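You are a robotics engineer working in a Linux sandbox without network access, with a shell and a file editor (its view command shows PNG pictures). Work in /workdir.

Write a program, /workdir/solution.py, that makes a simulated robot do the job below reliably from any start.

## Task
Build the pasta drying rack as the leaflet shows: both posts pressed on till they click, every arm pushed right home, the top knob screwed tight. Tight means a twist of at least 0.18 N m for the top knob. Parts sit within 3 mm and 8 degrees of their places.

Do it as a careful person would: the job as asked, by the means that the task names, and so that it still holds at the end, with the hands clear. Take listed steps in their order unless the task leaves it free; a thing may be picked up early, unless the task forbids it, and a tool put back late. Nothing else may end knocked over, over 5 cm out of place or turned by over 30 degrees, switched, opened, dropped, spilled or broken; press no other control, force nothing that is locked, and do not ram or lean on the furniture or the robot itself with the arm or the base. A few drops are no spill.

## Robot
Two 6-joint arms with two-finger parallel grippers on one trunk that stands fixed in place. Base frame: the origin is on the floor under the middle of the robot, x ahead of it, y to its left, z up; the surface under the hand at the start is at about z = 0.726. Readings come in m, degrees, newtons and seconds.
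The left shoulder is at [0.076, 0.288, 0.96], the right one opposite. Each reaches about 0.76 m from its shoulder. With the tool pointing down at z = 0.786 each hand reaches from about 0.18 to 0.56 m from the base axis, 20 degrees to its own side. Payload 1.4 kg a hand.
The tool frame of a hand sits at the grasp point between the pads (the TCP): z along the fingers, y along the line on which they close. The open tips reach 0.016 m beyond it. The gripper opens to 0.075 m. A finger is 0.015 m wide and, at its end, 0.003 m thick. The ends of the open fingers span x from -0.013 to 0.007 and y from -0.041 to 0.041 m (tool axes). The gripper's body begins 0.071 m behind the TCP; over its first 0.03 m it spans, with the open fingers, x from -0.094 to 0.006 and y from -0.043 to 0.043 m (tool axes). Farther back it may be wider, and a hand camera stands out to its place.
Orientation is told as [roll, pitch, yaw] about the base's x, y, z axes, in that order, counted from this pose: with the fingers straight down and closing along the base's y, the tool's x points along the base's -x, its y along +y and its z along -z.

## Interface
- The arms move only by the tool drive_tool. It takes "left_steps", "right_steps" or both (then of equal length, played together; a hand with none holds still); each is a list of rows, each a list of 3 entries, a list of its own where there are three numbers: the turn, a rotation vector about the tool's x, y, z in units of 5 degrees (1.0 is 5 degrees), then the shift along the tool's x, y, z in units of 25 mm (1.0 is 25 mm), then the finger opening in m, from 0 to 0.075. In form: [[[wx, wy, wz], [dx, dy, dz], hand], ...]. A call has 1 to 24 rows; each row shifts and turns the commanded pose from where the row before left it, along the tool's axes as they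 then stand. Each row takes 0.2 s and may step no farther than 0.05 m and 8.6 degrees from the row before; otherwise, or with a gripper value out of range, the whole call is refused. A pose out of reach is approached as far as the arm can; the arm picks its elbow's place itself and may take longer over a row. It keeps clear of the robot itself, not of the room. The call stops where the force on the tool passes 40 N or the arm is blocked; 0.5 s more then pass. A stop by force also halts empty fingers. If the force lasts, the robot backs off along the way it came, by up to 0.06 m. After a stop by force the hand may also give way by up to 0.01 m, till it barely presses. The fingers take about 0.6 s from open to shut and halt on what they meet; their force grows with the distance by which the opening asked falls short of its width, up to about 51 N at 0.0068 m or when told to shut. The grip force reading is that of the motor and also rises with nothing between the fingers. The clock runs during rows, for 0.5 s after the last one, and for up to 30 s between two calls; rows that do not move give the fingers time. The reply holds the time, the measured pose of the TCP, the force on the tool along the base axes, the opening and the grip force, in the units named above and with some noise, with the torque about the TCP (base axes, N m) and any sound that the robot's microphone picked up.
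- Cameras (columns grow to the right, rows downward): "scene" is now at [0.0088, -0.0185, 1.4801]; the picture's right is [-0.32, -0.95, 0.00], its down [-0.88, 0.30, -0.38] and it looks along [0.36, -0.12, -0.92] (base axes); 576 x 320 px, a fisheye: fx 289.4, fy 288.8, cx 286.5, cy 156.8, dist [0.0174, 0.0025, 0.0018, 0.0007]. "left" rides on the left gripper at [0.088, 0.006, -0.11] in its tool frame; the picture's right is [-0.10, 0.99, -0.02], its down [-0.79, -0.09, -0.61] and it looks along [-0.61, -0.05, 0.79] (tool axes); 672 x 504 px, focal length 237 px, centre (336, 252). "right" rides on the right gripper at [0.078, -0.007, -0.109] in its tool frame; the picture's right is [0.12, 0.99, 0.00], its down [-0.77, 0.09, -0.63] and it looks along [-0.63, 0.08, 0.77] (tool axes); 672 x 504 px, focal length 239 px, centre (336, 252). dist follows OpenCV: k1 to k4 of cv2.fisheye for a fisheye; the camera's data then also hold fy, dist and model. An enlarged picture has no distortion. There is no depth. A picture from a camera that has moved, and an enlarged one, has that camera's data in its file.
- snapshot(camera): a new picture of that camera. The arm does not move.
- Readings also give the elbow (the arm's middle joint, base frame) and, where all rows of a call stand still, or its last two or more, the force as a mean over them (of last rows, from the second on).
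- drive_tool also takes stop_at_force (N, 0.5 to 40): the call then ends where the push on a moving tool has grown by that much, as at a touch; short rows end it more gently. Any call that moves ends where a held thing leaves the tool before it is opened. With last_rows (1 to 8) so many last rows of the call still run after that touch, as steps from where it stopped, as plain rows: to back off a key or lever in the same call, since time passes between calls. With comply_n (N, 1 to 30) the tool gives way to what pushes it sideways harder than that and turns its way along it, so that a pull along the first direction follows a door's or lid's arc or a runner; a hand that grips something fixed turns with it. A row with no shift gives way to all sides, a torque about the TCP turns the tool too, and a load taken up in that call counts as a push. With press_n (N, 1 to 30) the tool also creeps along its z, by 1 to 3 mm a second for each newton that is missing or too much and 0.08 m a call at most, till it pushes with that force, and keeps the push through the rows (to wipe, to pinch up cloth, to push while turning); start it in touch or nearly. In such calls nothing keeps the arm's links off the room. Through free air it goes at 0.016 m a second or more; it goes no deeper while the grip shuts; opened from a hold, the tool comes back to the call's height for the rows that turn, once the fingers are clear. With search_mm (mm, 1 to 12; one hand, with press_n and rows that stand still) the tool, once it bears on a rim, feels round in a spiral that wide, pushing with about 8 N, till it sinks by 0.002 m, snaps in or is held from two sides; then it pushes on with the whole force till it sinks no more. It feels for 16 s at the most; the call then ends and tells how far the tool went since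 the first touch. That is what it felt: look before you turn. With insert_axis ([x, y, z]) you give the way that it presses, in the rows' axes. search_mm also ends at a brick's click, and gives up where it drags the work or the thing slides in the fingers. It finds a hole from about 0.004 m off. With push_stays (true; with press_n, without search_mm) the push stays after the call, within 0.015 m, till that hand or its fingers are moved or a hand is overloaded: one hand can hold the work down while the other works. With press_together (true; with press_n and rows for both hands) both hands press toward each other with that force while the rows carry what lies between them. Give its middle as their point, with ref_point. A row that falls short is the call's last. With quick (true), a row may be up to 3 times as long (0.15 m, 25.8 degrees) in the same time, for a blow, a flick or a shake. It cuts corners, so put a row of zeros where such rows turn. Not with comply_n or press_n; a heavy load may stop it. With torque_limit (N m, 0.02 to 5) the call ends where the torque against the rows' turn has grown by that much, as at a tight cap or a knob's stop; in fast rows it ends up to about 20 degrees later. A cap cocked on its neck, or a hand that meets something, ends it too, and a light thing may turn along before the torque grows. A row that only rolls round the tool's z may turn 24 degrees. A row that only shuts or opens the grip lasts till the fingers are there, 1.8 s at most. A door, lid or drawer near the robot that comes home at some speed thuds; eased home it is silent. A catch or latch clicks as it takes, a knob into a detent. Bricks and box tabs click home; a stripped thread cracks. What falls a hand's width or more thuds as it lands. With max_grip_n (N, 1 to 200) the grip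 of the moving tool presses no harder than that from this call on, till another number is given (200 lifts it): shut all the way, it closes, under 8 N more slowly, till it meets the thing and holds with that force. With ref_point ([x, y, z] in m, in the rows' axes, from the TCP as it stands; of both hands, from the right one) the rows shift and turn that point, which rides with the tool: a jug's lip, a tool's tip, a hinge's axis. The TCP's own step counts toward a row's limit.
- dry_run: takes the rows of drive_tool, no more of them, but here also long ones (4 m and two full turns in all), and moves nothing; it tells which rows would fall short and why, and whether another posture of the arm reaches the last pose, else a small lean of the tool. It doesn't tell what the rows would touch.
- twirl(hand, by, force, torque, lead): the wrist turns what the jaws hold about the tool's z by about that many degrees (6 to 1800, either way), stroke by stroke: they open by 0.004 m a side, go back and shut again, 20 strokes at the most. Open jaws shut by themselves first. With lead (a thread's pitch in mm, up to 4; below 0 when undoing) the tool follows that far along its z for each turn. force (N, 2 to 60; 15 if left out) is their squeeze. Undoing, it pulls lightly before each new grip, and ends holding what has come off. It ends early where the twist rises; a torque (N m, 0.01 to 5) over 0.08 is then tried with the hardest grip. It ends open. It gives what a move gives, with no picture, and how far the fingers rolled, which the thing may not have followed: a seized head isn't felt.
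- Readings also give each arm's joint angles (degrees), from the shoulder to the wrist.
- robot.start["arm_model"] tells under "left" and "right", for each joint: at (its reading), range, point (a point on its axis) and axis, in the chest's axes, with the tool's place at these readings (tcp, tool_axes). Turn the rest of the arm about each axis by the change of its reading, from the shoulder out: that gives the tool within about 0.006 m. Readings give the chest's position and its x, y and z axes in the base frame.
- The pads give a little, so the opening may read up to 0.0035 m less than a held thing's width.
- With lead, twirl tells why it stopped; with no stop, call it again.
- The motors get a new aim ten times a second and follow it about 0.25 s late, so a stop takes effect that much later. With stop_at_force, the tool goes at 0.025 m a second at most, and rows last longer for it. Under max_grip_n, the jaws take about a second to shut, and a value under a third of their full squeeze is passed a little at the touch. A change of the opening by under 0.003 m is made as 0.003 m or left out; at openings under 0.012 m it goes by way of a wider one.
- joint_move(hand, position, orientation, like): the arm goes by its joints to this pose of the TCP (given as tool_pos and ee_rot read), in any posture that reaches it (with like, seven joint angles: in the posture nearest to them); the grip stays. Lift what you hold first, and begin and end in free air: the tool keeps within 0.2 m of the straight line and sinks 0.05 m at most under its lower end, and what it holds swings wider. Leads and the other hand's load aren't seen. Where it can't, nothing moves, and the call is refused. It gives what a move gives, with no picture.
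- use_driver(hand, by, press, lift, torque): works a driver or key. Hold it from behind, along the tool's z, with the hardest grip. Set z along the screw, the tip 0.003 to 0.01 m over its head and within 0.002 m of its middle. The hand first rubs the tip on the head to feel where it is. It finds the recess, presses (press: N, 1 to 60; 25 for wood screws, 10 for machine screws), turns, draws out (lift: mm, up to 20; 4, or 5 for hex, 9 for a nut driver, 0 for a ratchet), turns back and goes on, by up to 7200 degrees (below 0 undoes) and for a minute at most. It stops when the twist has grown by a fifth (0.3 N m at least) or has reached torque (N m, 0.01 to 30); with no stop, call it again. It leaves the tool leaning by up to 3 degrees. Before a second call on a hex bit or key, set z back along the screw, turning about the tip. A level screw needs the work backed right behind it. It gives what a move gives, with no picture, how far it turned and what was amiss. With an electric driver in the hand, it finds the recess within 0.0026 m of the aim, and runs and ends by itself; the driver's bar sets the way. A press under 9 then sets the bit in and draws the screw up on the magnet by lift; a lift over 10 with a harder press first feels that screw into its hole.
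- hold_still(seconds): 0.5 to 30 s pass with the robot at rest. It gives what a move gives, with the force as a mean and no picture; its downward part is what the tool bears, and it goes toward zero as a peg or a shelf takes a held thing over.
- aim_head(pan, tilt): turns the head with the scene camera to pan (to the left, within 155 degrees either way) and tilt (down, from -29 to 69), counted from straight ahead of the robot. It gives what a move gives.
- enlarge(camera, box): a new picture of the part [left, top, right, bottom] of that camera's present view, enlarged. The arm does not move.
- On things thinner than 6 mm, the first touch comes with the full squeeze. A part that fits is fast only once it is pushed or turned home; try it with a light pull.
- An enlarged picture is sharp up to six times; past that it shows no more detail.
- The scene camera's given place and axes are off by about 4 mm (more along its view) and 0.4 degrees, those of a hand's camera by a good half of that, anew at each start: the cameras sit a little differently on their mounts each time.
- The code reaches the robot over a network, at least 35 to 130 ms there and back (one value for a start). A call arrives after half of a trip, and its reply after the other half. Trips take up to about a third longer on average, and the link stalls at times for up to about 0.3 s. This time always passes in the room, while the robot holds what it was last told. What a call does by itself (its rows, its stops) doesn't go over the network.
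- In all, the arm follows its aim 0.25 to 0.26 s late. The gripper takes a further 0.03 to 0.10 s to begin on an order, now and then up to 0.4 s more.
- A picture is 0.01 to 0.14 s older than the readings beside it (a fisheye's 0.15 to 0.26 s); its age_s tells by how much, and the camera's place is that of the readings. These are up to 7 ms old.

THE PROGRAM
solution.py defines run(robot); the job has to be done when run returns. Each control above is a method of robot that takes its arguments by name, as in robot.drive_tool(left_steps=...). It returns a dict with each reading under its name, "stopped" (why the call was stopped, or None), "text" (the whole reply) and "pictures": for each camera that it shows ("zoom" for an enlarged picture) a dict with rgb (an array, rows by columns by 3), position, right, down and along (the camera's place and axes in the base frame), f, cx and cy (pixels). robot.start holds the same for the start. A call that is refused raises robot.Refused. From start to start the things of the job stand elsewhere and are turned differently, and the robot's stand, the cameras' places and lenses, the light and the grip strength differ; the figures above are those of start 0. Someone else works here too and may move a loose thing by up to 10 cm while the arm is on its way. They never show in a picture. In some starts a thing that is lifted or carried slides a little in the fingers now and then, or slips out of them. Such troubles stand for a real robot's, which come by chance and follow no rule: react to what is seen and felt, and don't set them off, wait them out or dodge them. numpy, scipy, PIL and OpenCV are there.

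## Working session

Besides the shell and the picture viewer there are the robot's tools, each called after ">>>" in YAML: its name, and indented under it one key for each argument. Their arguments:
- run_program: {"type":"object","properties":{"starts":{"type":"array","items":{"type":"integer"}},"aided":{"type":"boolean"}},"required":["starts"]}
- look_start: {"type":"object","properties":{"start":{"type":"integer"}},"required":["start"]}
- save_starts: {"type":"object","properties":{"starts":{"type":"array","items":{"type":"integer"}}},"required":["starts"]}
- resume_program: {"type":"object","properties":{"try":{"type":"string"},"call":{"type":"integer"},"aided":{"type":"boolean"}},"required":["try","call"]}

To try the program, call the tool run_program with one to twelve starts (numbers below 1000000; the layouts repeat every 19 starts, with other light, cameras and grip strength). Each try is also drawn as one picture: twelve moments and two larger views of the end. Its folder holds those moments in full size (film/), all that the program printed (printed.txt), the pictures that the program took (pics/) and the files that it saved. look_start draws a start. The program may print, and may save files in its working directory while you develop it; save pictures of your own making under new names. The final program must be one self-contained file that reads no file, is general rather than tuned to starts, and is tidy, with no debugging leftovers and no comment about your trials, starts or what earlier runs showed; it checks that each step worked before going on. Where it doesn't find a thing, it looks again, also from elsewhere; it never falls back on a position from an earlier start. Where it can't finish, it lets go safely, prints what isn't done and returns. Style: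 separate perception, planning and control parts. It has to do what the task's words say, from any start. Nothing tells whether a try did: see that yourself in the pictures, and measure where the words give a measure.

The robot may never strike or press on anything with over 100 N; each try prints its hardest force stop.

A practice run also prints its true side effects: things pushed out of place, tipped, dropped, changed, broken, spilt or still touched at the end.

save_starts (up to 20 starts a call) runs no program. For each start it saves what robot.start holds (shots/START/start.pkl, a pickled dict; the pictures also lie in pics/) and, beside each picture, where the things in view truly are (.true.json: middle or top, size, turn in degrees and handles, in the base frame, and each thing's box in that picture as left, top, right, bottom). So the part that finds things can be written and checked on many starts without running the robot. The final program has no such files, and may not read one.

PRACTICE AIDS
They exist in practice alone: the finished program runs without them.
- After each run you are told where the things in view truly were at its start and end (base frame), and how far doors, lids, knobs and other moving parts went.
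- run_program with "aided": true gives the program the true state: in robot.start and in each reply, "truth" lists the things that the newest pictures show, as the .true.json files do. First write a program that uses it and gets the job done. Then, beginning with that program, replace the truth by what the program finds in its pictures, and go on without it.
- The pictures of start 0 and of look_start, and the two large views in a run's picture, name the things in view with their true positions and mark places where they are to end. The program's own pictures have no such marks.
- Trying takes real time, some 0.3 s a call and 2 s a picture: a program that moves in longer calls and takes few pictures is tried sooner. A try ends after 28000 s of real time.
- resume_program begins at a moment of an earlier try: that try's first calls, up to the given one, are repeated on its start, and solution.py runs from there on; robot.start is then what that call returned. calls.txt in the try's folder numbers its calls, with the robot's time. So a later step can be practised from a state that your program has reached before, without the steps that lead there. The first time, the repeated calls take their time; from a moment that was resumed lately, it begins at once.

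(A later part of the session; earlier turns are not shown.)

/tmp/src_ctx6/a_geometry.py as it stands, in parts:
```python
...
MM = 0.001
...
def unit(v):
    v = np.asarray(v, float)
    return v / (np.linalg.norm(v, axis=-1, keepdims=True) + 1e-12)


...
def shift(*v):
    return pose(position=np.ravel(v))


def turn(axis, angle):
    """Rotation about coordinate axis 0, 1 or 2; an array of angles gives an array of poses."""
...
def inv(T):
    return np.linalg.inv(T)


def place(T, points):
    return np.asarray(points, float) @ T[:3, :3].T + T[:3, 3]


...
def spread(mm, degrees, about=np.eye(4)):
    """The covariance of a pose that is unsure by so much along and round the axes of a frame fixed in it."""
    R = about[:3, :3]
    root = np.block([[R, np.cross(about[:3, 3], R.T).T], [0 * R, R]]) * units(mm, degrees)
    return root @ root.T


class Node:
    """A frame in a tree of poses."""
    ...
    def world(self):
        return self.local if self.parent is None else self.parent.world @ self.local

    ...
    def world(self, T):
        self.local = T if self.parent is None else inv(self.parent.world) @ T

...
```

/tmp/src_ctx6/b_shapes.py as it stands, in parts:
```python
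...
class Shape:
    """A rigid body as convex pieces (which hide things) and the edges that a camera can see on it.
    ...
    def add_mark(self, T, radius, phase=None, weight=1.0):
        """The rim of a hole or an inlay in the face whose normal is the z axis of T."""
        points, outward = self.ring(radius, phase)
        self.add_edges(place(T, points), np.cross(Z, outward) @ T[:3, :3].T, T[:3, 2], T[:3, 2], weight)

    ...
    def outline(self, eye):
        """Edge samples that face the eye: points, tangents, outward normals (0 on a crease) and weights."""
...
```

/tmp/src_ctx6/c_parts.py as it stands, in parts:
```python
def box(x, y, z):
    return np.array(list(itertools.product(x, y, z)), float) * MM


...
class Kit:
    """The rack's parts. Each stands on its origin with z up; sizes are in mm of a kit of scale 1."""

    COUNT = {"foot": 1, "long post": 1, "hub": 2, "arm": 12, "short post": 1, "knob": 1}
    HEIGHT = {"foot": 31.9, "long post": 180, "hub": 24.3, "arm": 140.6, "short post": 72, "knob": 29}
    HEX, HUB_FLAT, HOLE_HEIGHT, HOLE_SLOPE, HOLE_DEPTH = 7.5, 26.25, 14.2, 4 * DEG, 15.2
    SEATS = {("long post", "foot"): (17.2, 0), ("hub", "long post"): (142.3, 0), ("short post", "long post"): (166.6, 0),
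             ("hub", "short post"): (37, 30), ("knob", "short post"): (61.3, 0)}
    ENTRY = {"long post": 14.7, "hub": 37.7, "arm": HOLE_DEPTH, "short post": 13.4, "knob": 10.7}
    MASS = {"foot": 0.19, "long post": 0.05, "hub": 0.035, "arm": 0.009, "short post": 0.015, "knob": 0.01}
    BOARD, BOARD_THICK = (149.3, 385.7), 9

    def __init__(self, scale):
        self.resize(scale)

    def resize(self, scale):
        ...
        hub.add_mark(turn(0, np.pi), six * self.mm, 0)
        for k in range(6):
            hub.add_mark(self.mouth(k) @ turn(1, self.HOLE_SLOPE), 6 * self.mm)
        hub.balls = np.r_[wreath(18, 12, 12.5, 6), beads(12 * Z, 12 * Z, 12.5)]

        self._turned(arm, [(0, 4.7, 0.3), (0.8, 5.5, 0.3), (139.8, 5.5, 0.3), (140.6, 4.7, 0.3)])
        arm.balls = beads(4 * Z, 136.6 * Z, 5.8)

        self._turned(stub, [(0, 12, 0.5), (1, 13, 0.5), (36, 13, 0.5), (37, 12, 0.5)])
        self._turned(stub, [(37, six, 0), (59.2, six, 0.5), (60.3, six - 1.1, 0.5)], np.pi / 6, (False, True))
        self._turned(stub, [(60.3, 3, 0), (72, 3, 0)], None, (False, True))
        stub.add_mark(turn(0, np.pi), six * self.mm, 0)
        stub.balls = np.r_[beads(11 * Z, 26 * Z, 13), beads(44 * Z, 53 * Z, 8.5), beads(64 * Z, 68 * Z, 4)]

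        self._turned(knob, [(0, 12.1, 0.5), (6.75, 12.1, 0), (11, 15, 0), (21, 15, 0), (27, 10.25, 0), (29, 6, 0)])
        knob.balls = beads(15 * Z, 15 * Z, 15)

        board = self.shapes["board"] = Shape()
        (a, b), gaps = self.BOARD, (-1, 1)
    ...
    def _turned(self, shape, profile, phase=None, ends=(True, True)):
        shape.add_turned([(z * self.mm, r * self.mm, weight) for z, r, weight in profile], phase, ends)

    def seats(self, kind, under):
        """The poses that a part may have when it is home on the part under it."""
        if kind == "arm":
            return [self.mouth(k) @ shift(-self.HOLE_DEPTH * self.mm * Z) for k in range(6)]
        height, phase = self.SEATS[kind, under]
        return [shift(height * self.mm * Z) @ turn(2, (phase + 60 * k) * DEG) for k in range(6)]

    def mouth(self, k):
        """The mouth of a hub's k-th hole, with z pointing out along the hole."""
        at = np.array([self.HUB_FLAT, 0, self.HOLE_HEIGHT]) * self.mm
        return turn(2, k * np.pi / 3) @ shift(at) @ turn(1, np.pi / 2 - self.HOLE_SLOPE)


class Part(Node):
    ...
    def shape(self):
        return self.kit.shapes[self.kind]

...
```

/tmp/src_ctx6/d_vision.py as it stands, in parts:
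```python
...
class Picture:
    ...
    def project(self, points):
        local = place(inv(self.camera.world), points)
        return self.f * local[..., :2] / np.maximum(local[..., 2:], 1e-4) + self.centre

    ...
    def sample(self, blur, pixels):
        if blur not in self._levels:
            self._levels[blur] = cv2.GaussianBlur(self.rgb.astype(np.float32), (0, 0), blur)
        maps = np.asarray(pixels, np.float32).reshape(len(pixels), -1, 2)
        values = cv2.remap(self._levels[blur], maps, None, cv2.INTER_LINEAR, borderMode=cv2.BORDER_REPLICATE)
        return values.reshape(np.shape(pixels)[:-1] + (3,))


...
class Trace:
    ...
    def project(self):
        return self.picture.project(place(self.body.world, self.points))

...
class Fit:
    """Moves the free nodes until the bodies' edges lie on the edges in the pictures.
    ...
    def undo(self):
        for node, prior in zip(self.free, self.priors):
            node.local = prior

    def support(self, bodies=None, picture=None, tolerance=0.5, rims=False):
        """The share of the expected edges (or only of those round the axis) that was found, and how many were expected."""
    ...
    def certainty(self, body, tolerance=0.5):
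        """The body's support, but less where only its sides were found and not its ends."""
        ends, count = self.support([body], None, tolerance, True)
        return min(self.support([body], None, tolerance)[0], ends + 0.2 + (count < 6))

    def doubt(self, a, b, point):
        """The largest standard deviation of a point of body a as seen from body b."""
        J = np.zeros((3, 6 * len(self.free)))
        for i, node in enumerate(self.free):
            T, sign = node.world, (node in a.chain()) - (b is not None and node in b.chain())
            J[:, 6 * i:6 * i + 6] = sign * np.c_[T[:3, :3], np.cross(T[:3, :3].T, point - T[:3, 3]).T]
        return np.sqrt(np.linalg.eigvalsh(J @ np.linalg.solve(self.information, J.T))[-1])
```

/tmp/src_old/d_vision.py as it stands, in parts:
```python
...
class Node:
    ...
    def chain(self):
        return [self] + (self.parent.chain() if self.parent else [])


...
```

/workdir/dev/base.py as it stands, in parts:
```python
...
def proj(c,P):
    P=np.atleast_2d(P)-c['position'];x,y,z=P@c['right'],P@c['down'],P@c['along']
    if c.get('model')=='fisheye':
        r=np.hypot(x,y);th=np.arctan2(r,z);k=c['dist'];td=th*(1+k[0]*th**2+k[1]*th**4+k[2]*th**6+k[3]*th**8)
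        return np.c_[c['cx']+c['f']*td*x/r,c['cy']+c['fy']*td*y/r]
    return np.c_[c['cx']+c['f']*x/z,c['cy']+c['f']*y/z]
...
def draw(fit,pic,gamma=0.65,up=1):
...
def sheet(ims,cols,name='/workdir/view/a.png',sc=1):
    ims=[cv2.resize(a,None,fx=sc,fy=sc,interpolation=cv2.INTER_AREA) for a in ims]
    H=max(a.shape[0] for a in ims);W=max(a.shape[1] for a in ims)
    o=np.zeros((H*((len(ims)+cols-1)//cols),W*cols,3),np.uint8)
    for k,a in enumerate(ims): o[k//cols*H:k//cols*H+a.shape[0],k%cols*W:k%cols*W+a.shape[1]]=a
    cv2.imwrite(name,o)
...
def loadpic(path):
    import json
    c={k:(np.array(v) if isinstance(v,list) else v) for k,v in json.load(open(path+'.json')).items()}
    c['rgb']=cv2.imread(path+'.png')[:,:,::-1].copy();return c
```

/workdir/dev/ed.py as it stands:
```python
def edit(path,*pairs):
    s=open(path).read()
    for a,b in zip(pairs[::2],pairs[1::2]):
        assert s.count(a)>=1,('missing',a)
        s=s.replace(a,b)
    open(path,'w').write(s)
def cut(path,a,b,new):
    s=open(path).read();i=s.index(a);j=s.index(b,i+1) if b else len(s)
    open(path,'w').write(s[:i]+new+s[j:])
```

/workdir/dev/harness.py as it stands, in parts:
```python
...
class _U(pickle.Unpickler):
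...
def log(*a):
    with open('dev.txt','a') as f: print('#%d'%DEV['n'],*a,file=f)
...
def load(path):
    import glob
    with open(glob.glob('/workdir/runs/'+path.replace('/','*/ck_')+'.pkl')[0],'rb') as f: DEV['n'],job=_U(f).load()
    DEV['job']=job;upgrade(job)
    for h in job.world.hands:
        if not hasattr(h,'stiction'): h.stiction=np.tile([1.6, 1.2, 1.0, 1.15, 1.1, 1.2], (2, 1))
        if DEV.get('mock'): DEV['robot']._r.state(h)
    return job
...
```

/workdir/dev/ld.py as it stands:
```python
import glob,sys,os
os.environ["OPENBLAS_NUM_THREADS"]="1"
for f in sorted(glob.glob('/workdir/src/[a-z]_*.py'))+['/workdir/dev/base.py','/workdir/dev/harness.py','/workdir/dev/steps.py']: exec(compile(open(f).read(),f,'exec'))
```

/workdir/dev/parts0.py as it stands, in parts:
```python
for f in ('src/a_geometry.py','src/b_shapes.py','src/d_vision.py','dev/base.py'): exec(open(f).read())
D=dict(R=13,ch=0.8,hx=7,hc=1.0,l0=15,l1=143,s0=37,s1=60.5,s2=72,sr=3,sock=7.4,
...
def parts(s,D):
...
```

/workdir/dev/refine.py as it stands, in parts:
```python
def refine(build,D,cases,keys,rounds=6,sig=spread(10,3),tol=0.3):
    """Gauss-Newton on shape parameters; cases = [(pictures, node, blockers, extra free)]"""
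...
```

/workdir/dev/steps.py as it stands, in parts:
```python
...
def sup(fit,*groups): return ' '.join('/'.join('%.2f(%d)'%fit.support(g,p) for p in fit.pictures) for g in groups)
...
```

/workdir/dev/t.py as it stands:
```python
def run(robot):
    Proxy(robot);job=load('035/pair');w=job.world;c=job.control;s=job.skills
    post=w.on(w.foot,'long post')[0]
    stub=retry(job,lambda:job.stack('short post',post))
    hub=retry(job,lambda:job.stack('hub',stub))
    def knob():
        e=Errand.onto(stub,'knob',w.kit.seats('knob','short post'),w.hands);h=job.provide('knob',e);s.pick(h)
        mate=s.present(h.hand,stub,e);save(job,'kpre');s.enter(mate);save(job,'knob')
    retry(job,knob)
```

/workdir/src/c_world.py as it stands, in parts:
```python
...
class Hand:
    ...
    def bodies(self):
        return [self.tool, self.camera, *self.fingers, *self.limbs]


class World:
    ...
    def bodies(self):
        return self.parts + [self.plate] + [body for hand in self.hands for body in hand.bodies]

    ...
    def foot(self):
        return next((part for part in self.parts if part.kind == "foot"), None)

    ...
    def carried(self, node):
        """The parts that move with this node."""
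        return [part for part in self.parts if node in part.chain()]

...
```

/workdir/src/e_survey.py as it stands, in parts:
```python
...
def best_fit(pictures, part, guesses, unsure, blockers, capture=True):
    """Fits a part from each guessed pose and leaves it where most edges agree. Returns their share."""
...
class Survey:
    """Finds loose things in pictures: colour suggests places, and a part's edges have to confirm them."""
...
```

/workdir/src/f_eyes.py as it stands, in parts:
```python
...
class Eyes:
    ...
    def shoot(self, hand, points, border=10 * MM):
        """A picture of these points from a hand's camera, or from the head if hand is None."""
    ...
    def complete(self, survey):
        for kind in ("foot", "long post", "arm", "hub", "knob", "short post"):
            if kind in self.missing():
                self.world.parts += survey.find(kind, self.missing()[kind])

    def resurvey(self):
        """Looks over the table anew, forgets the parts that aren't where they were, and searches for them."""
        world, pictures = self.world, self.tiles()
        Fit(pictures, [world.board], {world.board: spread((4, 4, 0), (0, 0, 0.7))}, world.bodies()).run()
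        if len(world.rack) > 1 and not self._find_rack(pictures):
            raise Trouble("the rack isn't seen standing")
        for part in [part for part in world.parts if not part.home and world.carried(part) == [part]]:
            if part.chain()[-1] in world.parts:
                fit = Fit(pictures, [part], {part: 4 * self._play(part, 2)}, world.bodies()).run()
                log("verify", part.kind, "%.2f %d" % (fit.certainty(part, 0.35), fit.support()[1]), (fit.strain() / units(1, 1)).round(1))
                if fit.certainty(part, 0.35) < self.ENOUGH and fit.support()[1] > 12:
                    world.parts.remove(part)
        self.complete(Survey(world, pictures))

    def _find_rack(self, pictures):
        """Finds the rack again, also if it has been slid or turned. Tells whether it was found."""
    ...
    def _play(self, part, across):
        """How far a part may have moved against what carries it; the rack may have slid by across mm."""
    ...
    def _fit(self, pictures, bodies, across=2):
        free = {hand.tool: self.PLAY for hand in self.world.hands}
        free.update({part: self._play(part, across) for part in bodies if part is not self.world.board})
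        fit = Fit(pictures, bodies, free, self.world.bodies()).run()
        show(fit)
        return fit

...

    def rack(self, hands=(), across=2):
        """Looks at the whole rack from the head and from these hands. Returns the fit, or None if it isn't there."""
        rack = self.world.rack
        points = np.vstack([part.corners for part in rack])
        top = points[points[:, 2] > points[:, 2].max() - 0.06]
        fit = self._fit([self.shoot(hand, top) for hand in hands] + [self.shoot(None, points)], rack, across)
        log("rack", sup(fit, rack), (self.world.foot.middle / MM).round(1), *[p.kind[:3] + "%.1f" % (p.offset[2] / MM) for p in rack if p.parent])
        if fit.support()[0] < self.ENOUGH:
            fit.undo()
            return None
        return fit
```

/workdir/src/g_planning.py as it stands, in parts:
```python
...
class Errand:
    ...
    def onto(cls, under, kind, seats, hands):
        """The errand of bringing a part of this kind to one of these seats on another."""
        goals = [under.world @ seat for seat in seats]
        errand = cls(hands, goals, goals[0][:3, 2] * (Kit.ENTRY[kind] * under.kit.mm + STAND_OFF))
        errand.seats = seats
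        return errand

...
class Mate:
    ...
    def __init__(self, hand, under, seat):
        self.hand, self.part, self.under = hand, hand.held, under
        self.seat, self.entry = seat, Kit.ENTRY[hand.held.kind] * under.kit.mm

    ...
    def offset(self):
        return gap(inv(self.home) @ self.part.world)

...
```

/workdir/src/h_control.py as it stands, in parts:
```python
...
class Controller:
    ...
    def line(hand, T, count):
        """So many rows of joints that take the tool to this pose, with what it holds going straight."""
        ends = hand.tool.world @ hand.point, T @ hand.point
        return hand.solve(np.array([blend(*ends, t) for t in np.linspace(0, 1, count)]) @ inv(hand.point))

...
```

View /workdir/view/a.png

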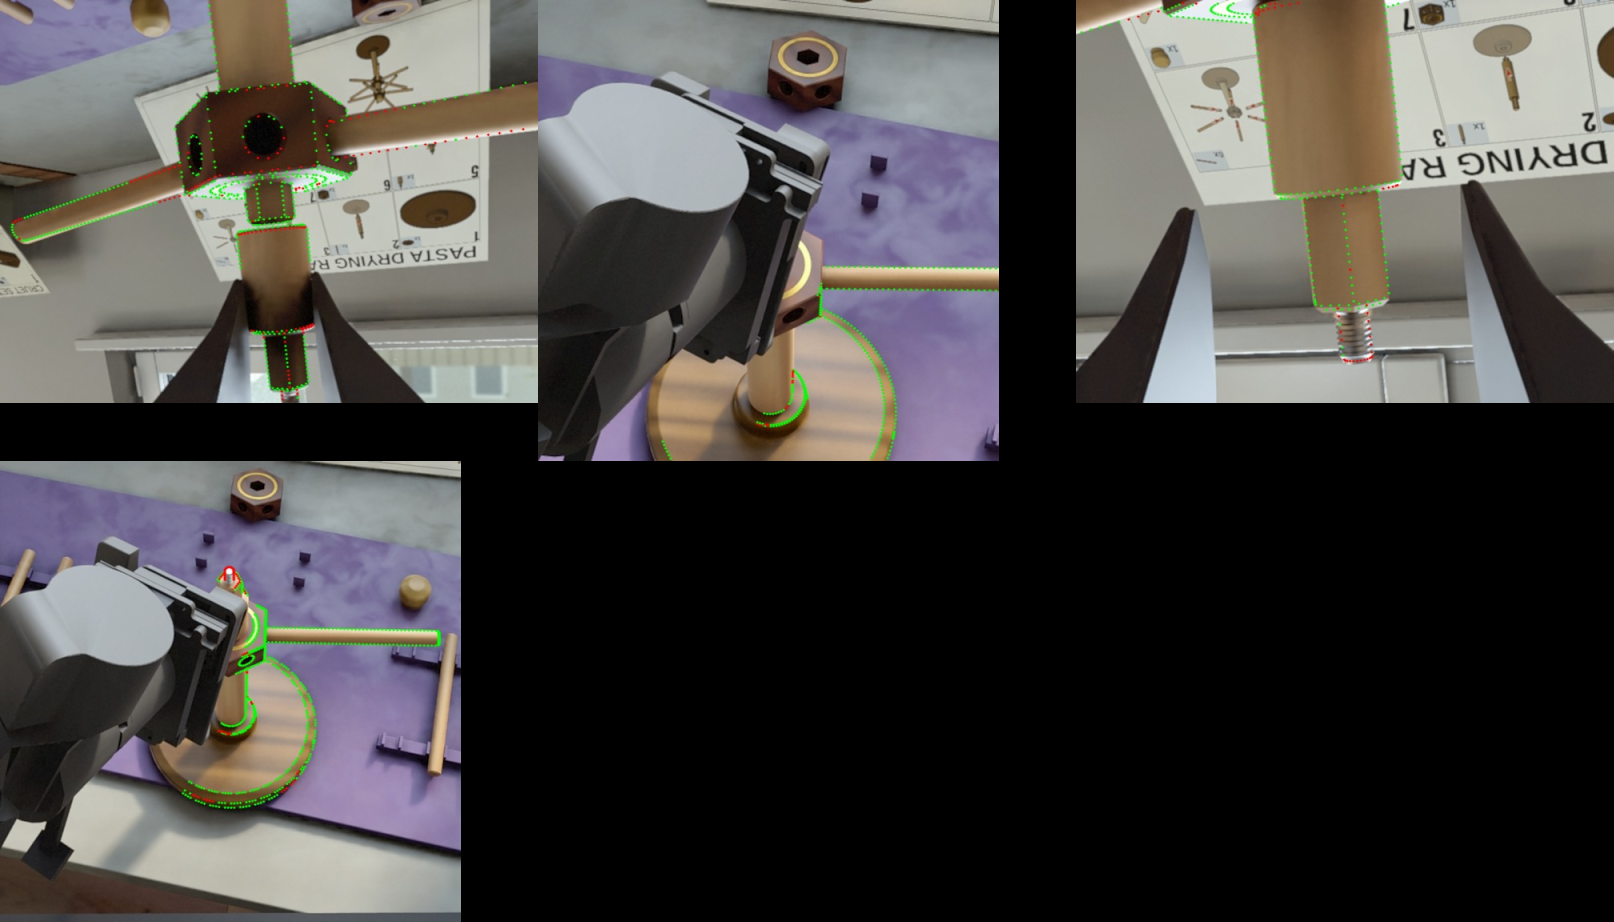

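```bash
cd /workdir && cat > /tmp/r.py <<'E'
exec(open('/workdir/dev/ld.py').read());exec(open('/workdir/dev/refine.py').read())
import glob
def ld(k):
    with open(glob.glob('/workdir/runs/039*/k%s*'%k)[0],'rb') as f: return _U(f).load()
cases=[];ims=[]
for k in ('0302','0319','0322','0345','0353','0360','0369','0383'):
    fit,w=ld(k);p=[q for q in w.parts if q.kind=='short post'][0]
    n=Node(p.world);pic=fit.pictures[0];pic.camera=Node(pic.camera.world)
    cases.append(([pic],n,[Node(b.world,None,b.shape) for b in w.bodies() if b is not p],{}))
kit=w.kit
def build(D):
    s=Shape(pale=True);R=13;c=D['c'];six=D['six']
    kit._turned(s,[(0,R-c,.5),(c,R,.5),(D['h']-c,R,.5),(D['h'],R-c,.5)])
    kit._turned(s,[(D['h'],six,0),(D['t']-D['c2'],six,.5),(D['t'],six-D['c2'],.5)],np.pi/6,(False,True))
    s.add_mark(turn(0,np.pi),7.5*kit.mm,0)
    return s
D=dict(c=1,h=37,t=60.3,c2=1.1,six=7.5)
refine(build,D,cases,list(D))
for ps,n,bl,_ in cases:
    f=Fit(ps,[n],{n:spread(1,1)},bl).run(False);im=draw(f,ps[0],up=2);px=ps[0].project(place(n.world,box((-15,15),(-15,15),(-3,76))))*2
    a,b=px.min(0).clip(0).astype(int),px.max(0).astype(int);im=im[a[1]:b[1],a[0]:b[0]];s=480/max(im.shape[:2]);ims.append(cv2.resize(im,None,fx=s,fy=s,interpolation=cv2.INTER_AREA))
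ps,n,_,_=cases[6];zs=np.arange(56,76,0.05)
eye=place(inv(n.world),ps[0].camera.world[:3,3]);o=unit(eye*(1,1,0));t=np.cross(Z,o)
us=np.arange(-10,10,0.05)
G=np.array([[o*np.sqrt(max(9-u*u,0))+t*u+Z*z for u in us] for z in zs[::-1]])*kit.mm
im=ps[0].sample(0.3,ps[0].project(place(n.world,G)))[:,:,::-1].astype(np.uint8).copy()
for z in range(56,76): cv2.line(im,(0,int((76-z)*20)),(30 if z%5 else 60,int((76-z)*20)),(0,0,255))
sheet(ims[:3]+ims[4:5]+ims[6:]+[im],4)
E
python /tmp/r.py
```

```text
support [0.95 0.92 0.84 0.73 0.74 0.7  0.82 0.85]
{'c': '0.76+-0.05', 'h': '37.01+-0.14', 't': '60.34+-0.23', 'c2': '0.74+-0.21', 'six': '7.35+-0.04'}
```

View /workdir/view/a.png

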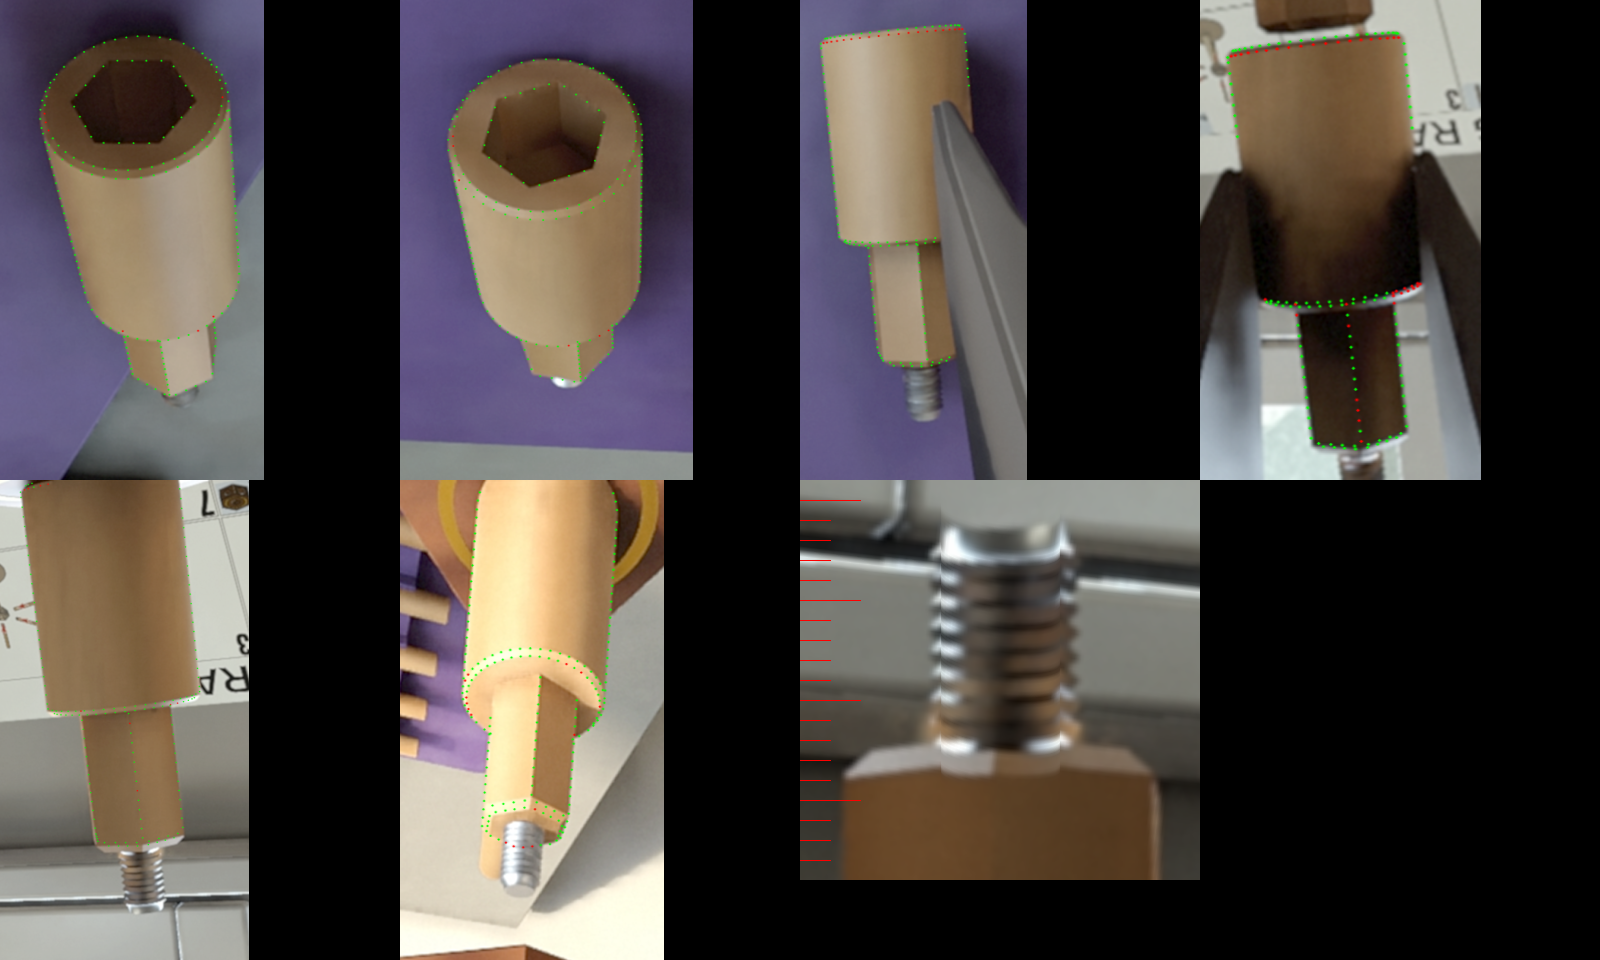

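```bash
cd /workdir && sed -i 's/D=dict(c=1,h=37,t=60.3,c2=1.1,six=7.5)/D=dict(c=0.9,h=38,t=61.7,c2=1.1,six=7.4)/; s/refine(build,D,cases,list(D))/refine(build,D,cases,list(D),tol=0.12,rounds=8)/' /tmp/r.py && python /tmp/r.py
cat > /tmp/r2.py <<'E'
exec(open('/workdir/dev/ld.py').read())
import glob
ims=[]
for f in sorted(glob.glob('/workdir/runs/039*/pics/*zoom.png'))[-30:]:
    c=loadpic(f[:-4]);p=np.array([0.48,-0.169,0.749]);d=(p-c['position'])@c['along'];u=proj(c,p)[0];r=int(c['f']*0.04/d)
    if d>0 and (u>r/2).all() and (u<np.array(c['rgb'].shape[1::-1])-r/2).all():
        x,y=u.astype(int);im=c['rgb'][max(0,y-r):y+r,max(0,x-r):x+r,::-1];print(f[-14:],r);ims.append(cv2.resize(im,None,fx=150/r,fy=150/r,interpolation=cv2.INTER_CUBIC))
sheet(ims[-5:],5,'/workdir/view/b.png')
E
python /tmp/r2.py
```

```text
support [0.95 0.92 0.84 0.72 0.73 0.67 0.82 0.74]
{'c': '0.78+-0.04', 'h': '37.03+-0.09', 't': '60.69+-0.16', 'c2': '1.24+-0.13', 'six': '7.40+-0.03'}
s/601_zoom.png 50
s/604_zoom.png 44
s/607_zoom.png 64
s/610_zoom.png 59
s/615_zoom.png 53
s/616_zoom.png 52
s/627_zoom.png 46
s/632_zoom.png 52
s/633_zoom.png 51
s/640_zoom.png 31
s/643_zoom.png 37
s/654_zoom.png 69
s/657_zoom.png 53
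s/661_zoom.png 55
s/664_zoom.png 52
```

```bash
cd /workdir && cat > /tmp/r3.py <<'E'
exec(open('/workdir/dev/ld.py').read())
import glob
def ld(k):
    with open(glob.glob('/workdir/runs/039*/k%s*'%k)[0],'rb') as f: return _U(f).load()
ims=[]
for k in ('0322','0353','0369','0360','0411'):
    fit,w=ld(k);p=[q for q in w.parts if q.kind=='short post'][0];pic=fit.pictures[0];T=p.world
    if k=='0411': T=p.parent.world@p.seat
    eye=place(inv(T),pic.camera.world[:3,3]);o=unit(eye*(1,1,0));t=np.cross(Z,o);print(k,eye/MM)
    zs=np.arange(-8,78,0.1);us=np.arange(-16,16,0.1)
    G=(t*us[None,:,None]+Z*zs[::-1,None,None])*w.kit.mm
    im=(255*(pic.sample(0.3,pic.project(place(T,G)))[:,:,::-1]/255)**0.7).astype(np.uint8).copy()
    for z in range(-8,78):
        for a in (0,300): cv2.line(im,(a,int((78-z)*10)),(a+(8 if z%5 else 20),int((78-z)*10)),(0,0,255) if z%10 else (0,255,255))
    P=p.shape.outline(eye)[0];P=eye+(P-eye)*((0-eye@o)/((P-eye)@o))[:,None]
    for q in P/w.kit.mm: cv2.circle(im,(int((q@t+16)*10),int((78-q[2])*10)),1,(0,255,0),-1)
    ims.append(im)
sheet(ims,5)
E
python /tmp/r3.py
```

```text
0322 [-197.83   -27.751    9.022]
0353 [-152.277   -6.54     6.106]
0369 [-193.431   -9.24    24.213]
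0360 [-152.504   -6.663    6.992]
0411 [-172.536   10.415  148.758]
```

View /workdir/view/a.png

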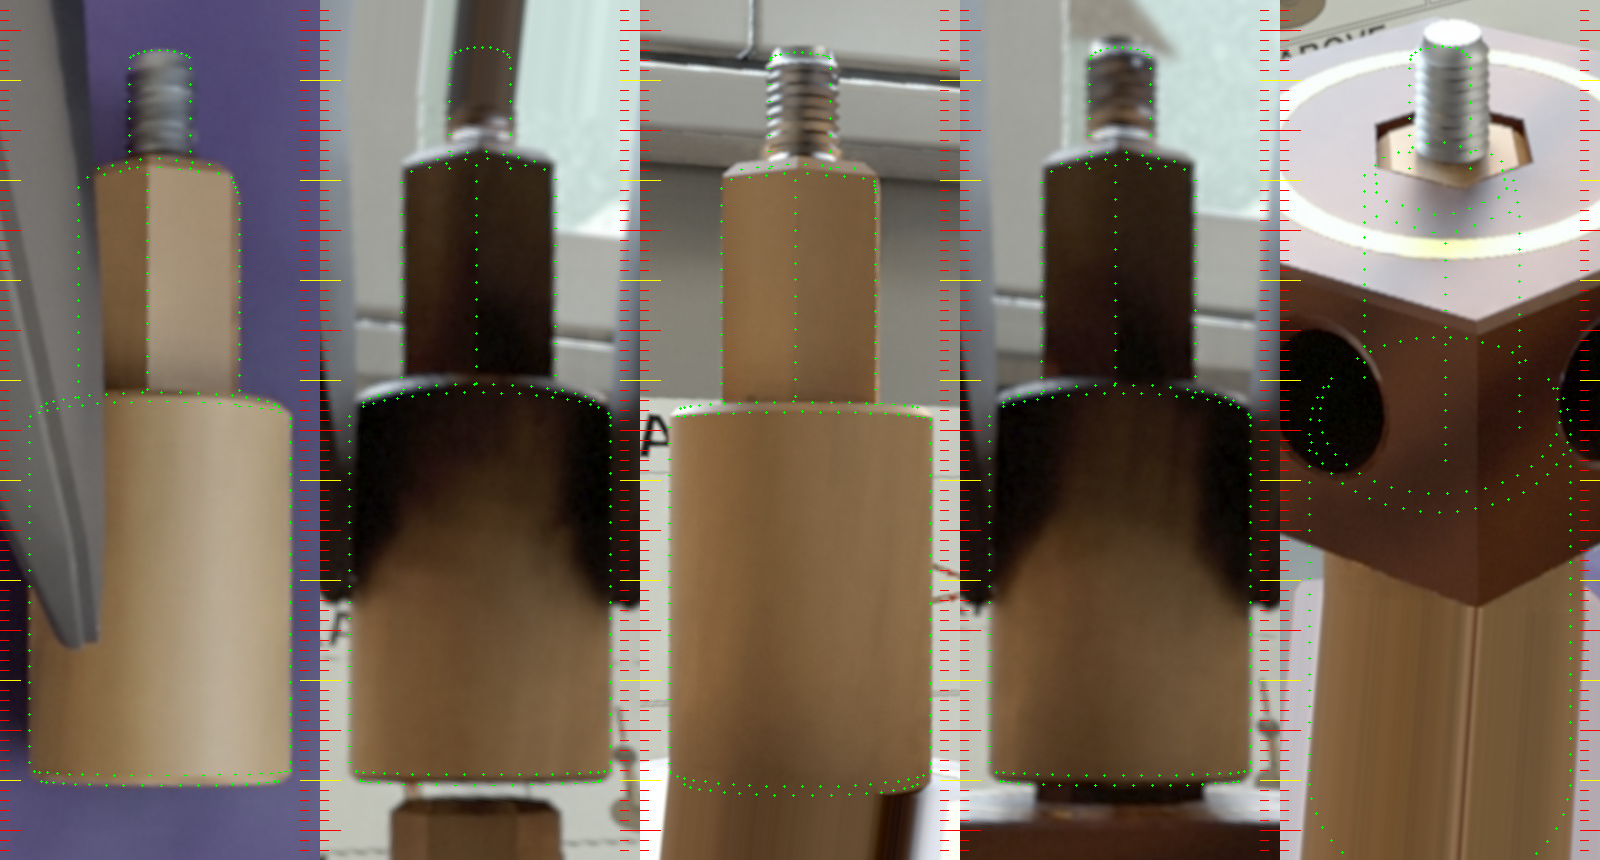

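```bash
cd /workdir && cat > /tmp/e.py <<'E'
exec(open('/workdir/dev/ed.py').read())
cut('src/c_parts.py','    SEATS = {','    MASS =','''    # For a part on another: how high it sits, how it is turned, and how far it goes from the first touch.
    SEATS = {("long post", "foot"): (17.2, 0, 14.7), ("hub", "long post"): (142.5, 0, 37.5),
             ("short post", "long post"): (167.3, 0, 12.7), ("hub", "short post"): (37.3, 30, 23.6),
             ("knob", "short post"): (61.6, 0, 11.2)}
''')
edit('src/c_parts.py','"short post": 72,','"short post": 72.8,',
'[(0, 12, 0.5), (1, 13, 0.5), (36, 13, 0.5), (37, 12, 0.5)]','[(0, 12.2, 0.3), (0.8, 13, 0.3), (36.5, 13, 0.3), (37.3, 12.2, 0.3)]',
'[(37, six, 0), (59.2, six, 0.5), (60.3, six - 1.1, 0.5)]','[(37.3, six, 0), (59.8, six, 0.5), (60.9, six - 1.1, 0.5)]',
'[(60.3, 3, 0), (72, 3, 0)]','[(60.9, 3.4, 0), (72, 3.4, 0), (72.8, 2.7, 0)]',
'height, phase = self.SEATS[kind, under]','height, phase, _ = self.SEATS[kind, under]',
'''    def mouth(self, k):''','''    def entry(self, kind, under):
        """How far a part goes along its axis from its first touch until it is home."""
        return self.mm * (self.HOLE_DEPTH if kind == "arm" else self.SEATS[kind, under][2])

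    def mouth(self, k):''')
edit('src/g_planning.py','Kit.ENTRY[kind] * under.kit.mm','under.kit.entry(kind, under.kind)','Kit.ENTRY[hand.held.kind] * under.kit.mm','under.kit.entry(hand.held.kind, under.kind)')
cut('src/f_eyes.py','    def rack(self','','''    def _slide(self, pictures, part):
        """Finds how deep a part sits in its seat, where it may have sunk by itself. Returns the share of edges that agree."""
        home, entry = part.parent.world @ part.seat, part.kit.entry(part.kind, part.parent.kind)
        guesses = [part.world] + [home @ shift(height * Z) for height in np.arange(0, entry, 4 * MM)]
        return best_fit(pictures, part, guesses, lambda _: 4 * self._play(part, 0), self.world.bodies())

    def rack(self, hands=(), across=2):
        """Looks at the whole rack from the head and from these hands. Tells whether all of it is there."""
        rack = self.world.rack
        points = np.vstack([part.corners for part in rack])
        top = points[points[:, 2] > points[:, 2].max() - 0.06]
        pictures = [self.shoot(hand, top) for hand in hands] + [self.shoot(None, points)]
        fit = self._fit(pictures, rack, across)
        doubtful = [part for part in rack if part.parent and not part.home and fit.denies(part, 0.75)]
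        if doubtful:
            fit.undo()
            self._fit(pictures, [part for part in rack if part not in doubtful], across)
            for part in doubtful:
                self._slide(pictures, part)
            fit = self._fit(pictures, rack, across)
        log("rack", sup(fit, rack), (self.world.foot.middle / MM).round(1), *[p.kind[:3] + "%.1f" % (p.offset[2] / MM) + ("" if p.home else "(%.2f)" % fit.certainty(p)) for p in rack if p.parent])
        if fit.support()[0] < self.ENOUGH or any(fit.denies(part, 0.5) for part in doubtful):
            fit.undo()
            return False
        return True
''')
cut('src/f_eyes.py','        for part in [part for part in world.parts if not part.home','        self.complete(Survey(world, pictures))','''        for part in [part for part in world.parts if not part.home and world.carried(part) == [part]]:
            if part.chain()[-1] in world.parts:
                if part.parent:
                    self._slide(pictures, part)
                fit = Fit(pictures, [part], {part: 4 * self._play(part, 2)}, world.bodies()).run()
                if fit.denies(part, self.ENOUGH):
                    log("gone", part.kind, "%.2f %d" % (fit.certainty(part), fit.support()[1]))
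                    world.parts.remove(part)
''')
edit('src/d_vision.py','''    def doubt(self''','''    def denies(self, body, least):
        """Whether enough of a body should show to tell that it isn't there."""
        return self.certainty(body) < least and self.support([body])[1] > 12

    def doubt(self''')
E
python /tmp/e.py; grep -n "ENTRY" src/*.py dev/p3.py dev/steps.py; grep -n "checkpoint" runs/039*/dev.txt; sed -n '370,373p' runs/039*/calls.txt | cut -c1-100
sed -i "s#load('035/pair')#load('039/shor6')#" dev/t.py; dev/mk; cat dev/steps.py
```

```text
49:#371 checkpoint shor6
75:#407 checkpoint hub7
87:#426 checkpoint hub7
102:#448 checkpoint hub7
370 525.0 s drive_tool
371 525.8 s joint_move
372 530.2 s drive_tool
373 531.0 s joint_move
def st(h):
    say(h.name[0],'p',(h.tool.world[:3,3]/MM).round(1),'F',h.force,'w %.1f'%(h.width/MM),'q',(h.joints/DEG).round())
def sup(fit,*groups): return ' '.join('/'.join('%.2f(%d)'%fit.support(g,p) for p in fit.pictures) for g in groups)
def radii(job):
    r=job.link.robot.snapshot(camera='scene');t=r.get('truth') or []
    t=t['things'] if isinstance(t,dict) else t
    up=[x for x in t if x['centre'][2]>0.86]
    hubs=[np.array(x['centre']) for x in up if 'hub' in x['name']]
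    if hubs: log('truth',hubs[0],*['%.1f/%.0f'%(1e3*norm((x['centre']-hubs[0])[:2]),1e3*(x['centre'][2]-hubs[0][2])) for x in up if 'arm' in x['name']])
def upgrade(job):
    w=job.world
    for h in w.hands: h.__dict__.setdefault('flex',np.zeros(6));h.__dict__.setdefault('mate',None);h.fingers[0].shape=finger_shape(1);h.fingers[1].shape=finger_shape(-1)
    w.kit.resize(w.kit.mm/MM)
    for p in w.parts:
        if not hasattr(p,'home'):
            p.seat,p.home=None,False
            if isinstance(p.parent,Part): p.seat=min(w.kit.seats(p.kind,p.parent.kind),key=lambda S:norm(gap(inv(S)@p.local)));p.home=True
    if not hasattr(job,'skills'): job.skills=Skills(w,job.eyes,job.planner,job.control);job.site=None
def retry(job,f,n=4):
    for k in range(n):
        try:
            if k: job.recover(k==1)
            return f()
        except Trouble as t: say('trouble:',t)
    raise SystemExit
```

>>> resume_program:
  try: "039_start0"
  call: 371

```text
start 0: the program ran to its end; ended at 635 s after 82 calls; force stops 0; side effects: rack knob is still touched; picture: runs/040_start0/film.png
truly, at the start (base frame, m): rack foot middle [0.36, -0.001, 0.751], turned -114.0 degrees; six-sided hub middle [0.606, -0.023, 0.743], turned -156.0 degrees; drying arm middle [0.446, 0.141, 0.749], turned 167.0 degrees; drying arm middle [0.455, 0.178, 0.749], turned 167.0 degrees; drying arm middle [0.464, 0.216, 0.749], turned 167.0 degrees; drying arm middle [0.473, 0.254, 0.749], turned 167.0 degrees; drying arm middle [0.482, 0.292, 0.749], turned 167.0 degrees; drying arm middle [0.491, 0.329, 0.749], turned 167.0 degrees; six-sided hub middle [0.503, -0.329, 0.747], turned -67.0 degrees; drying arm middle [0.377, -0.147, 0.749], turned 167.0 degrees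; drying arm middle [0.368, -0.185, 0.749], turned 167.0 degrees; drying arm middle [0.359, -0.222, 0.749], turned 167.0 degrees; drying arm middle [0.35, -0.26, 0.749], turned 167.0 degrees; drying arm middle [0.341, -0.298, 0.749], turned 167.0 degrees; drying arm middle [0.332, -0.336, 0.749], turned 167.0 degrees; long post middle [0.524, -0.03, 0.748], turned 167.0 degrees
truly, at the end (base frame, m): rack foot middle [0.35, 0.003, 0.751], turned -93.0 degrees; six-sided hub middle [0.35, 0.003, 0.965], turned -65.0 degrees; drying arm middle [0.356, 0.083, 0.909], turned 86.0 degrees; drying arm middle [0.455, 0.178, 0.749], turned 167.0 degrees; drying arm middle [0.464, 0.216, 0.749], turned 167.0 degrees; drying arm middle [0.473, 0.254, 0.749], turned 167.0 degrees; drying arm middle [0.482, 0.292, 0.749], turned 167.0 degrees; drying arm middle [0.491, 0.329, 0.749], turned 167.0 degrees; six-sided hub middle [0.35, 0.002, 0.904], turned 27.0 degrees; drying arm middle [0.344, -0.078, 0.91], turned -94.0 degrees; drying arm middle [0.368, -0.185, 0.749], turned 167.0 degrees; drying arm middle [0.359, -0.222, 0.749], turned 167.0 degrees; drying arm middle [0.35, -0.26, 0.749], turned 167.0 degrees; drying arm middle [0.341, -0.298, 0.749], turned 167.0 degrees; drying arm middle [0.332, -0.336, 0.749], turned 167.0 degrees; long post middle [0.35, 0.003, 0.84], turned -95.0 degrees
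```

```bash
cd /workdir; dev/lg 040 | head -70
```

```text
#371 hold hub right 0.5 20.4 tilt 132 70 [0.602 -0.021 0.742]
#374 locate hub 0.94(236) 0.95(248) 0.94 [3.3 -0.7 2.5 0.1 0.3 -0.3]
#379 take hub (([0.1, 0.2, 0.5, -0.2, -0. , -0. ]), 0.0512)
#381 in hand hub 0.80 [-1.3 1.7 0.9 1. 0.3 -1.4]
#384 in hand hub 0.83 [1. -3.2 -0.6 -1.1 -0.3 1.1]
#386 look 0.94(397)/0.93(685) 0.86(216)/0.94(154) [-1. -2.6 45. -0.3 -1.1 2.2] doubt 0.20 [347.1 4.6 750. ]
#393 look 0.98(321)/0.93(669) 0.86(202)/0.95(140) [1. -0.1 26.6 -0.1 -0.2 0.6] doubt 0.25 [347. 4.5 750. ]
#401 look 0.96(329)/0.93(669) 0.86(202)/0.95(139) [-0.1 -0. 25. 0.1 -0.3 0.2] doubt 0.24 [347. 4.5 750. ]
#402 creep [-0.1 0.1 22.2 0.4 -0.8 0.1]
#403 creep [0.2 -0.5 20.2 0.5 -1.2 -0. ]
#404 lean 0 True [-0.3 -0.3 17.4 -0. -0.1 -0.1] [5.53 2.9 1.65]
#405 lean 2.0 True [0.4 -0.1 13.3 -0.1 -0.1 -0. ] [2.79 1.33 1.65]
#406 lean 0 True [0.3 0.4 13. -0. -0.2 -0.1] [-2.09 -0.81 -1.68]
#408 look 0.96(314)/0.93(688) 0.86(201)/0.95(133) [-0. 0.2 12.9 0. -0.2 -0.2] doubt 0.24 [347. 4.3 750. ]
#409 lean 2 True [0.2 0.7 8.5 0.1 0.1 0.1] [1.92 0.89 2.5 ]
#410 lean 2 True [0.3 1.1 2.1 0.3 -0.3 -0. ] [1.14 0.75 2.97]
#411 lean 2 True [0. 0.4 0. -0. -0.1 -0.1] [2.51 0.4 6.52]
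#412 lean 2 True [-0.6 -0.5 -0.1 -0.3 0. -0. ] [2.38 0.6 7.05]
#413 lean 6 True [0.1 -1.3 0.2 -0.2 0.2 0.2] [2.2 0.06 9.58]
#414 lean 4.0 True [-0.2 -0.3 0.4 -0.2 -0.1 0. ] [-2.35 -1.55 2.26]
#415 lean 0 True [0.3 -0.6 0.2 -0.2 -0.1 0.1] [-1.92 -1.69 -2.06]
#419 rack 0.93(385)/0.92(1011) [346.8 4.3 750. ] lon-0.0 arm1.0(1.00) arm-0.1(1.00) hub-0.0(0.94) hub0.8 sho1.0
#421 checkpoint hub7
#421 hold knob right 1.8 21.8 tilt 140 47 [0.48 -0.169 0.749]
#424 locate knob 0.87(77) 0.86(108) 0.87 [0.5 0.5 -0.8 -0.1 0.2 0.1]
#429 take knob (([0.2, 0.3, 0.1, -0.1, -0.3, 0.1]), 0.0284)
#431 in hand knob 0.80 [-1.8 2.1 1.1 6.5 4.7 -0.1]
#435 in hand knob 0.79 [3.1 -4.3 -0.2 -5.9 -3.5 0.1]
#435 checkpoint kpre
#437 look 0.92(495)/0.93(555) 0.88(54)/0.00(0) [7.8 -0.7 34.8 -5.5 -3.4 0.8] doubt 0.72 [346.7 4.1 750. ]
#443 look 0.95(534)/0.93(693) 0.84(54)/0.00(0) [-2.9 -1.5 13.8 0. 0.7 -0.7] doubt 0.70 [346.5 3.9 750. ]
#447 look 0.95(518)/0.93(652) 0.81(54)/0.00(0) [-0.3 0.3 13. 0.5 0.4 0.1] doubt 0.71 [346.5 3.9 750. ]
#448 creep [-0.1 0.1 11.6 0.7 0.4 -0.3]
#449 creep [0.5 0.8 9.6 0.9 0.7 0.1]
#450 creep [0.2 -0.1 9.3 0.9 0.7 -0.1]
#451 lean 0 True [0.6 -0.6 9.8 -0.2 -0.3 -0.2] [4.07 3.8 2.71]
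#453 look 0.95(513)/0.92(634) 0.85(54)/0.00(0) [0.1 -0.7 9.6 -0.2 -0.4 -0.2] doubt 0.71 [346.6 3.9 750. ]
#453 checkpoint knob
```

```bash
cd /workdir && ls runs/040*/pics/*zoom.png | tr '\n' ' ' | sed 's#runs/040_start0/pics/##g'; cat > /tmp/r3.py <<'E'
exec(open('/workdir/dev/ld.py').read())
import glob
def ld(k):
    with open(glob.glob('/workdir/runs/040*/k%s*'%k)[0],'rb') as f: return _U(f).load()
ims=[]
for k in ('0424','0437','0447','0453'):
    fit,w=ld(k);p=[q for q in w.parts if q.kind=='knob'][0];pic=fit.pictures[0];T=p.world
    eye=place(inv(T),pic.camera.world[:3,3]);o=unit(eye-p.shape.centre);t=unit(np.cross(Z,o));v=np.cross(o,t);print(k,eye/MM)
    zs=np.arange(-30,25,0.125);us=np.arange(-25,25,0.125)
    G=p.shape.centre+(t*us[None,:,None]+v*zs[::-1,None,None])*w.kit.mm
    im=(255*(pic.sample(0.3,pic.project(place(T,G)))[:,:,::-1]/255)**0.7).astype(np.uint8).copy()
    P=p.shape.outline(eye)[0];P=eye+(P-eye)*(((p.shape.centre-eye)@o)/((P-eye)@o))[:,None]-p.shape.centre
    for q in P/w.kit.mm: cv2.circle(im,(int((q@t+25)*8),int((25-q@v)*8)),1,(0,255,0),-1)
    ims.append(im)
fs=sorted(glob.glob('/workdir/runs/040*/pics/*zoom.png'))
ims+=[cv2.resize(cv2.imread(fs[i]),(400,300)) for i in (1,2,-10,-9)]
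sheet(ims,4)
E
python /tmp/r3.py
```

```text
429_zoom.png 436_zoom.png 439_zoom.png 440_zoom.png 441_zoom.png 448_zoom.png 449_zoom.png 456_zoom.png 457_zoom.png 463_zoom.png 464_zoom.png 475_zoom.png 476_zoom.png 481_zoom.png 488_zoom.png 493_zoom.png 494_zoom.png 495_zoom.png 500_zoom.png 501_zoom.png 504_zoom.png 505_zoom.png 510_zoom.png 511_zoom.png 0424 [-85.465 104.1   107.623]
0437 [-86.238 109.87   50.886]
0447 [-86.305 109.976  50.542]
0453 [-86.257 109.866  50.517]
```

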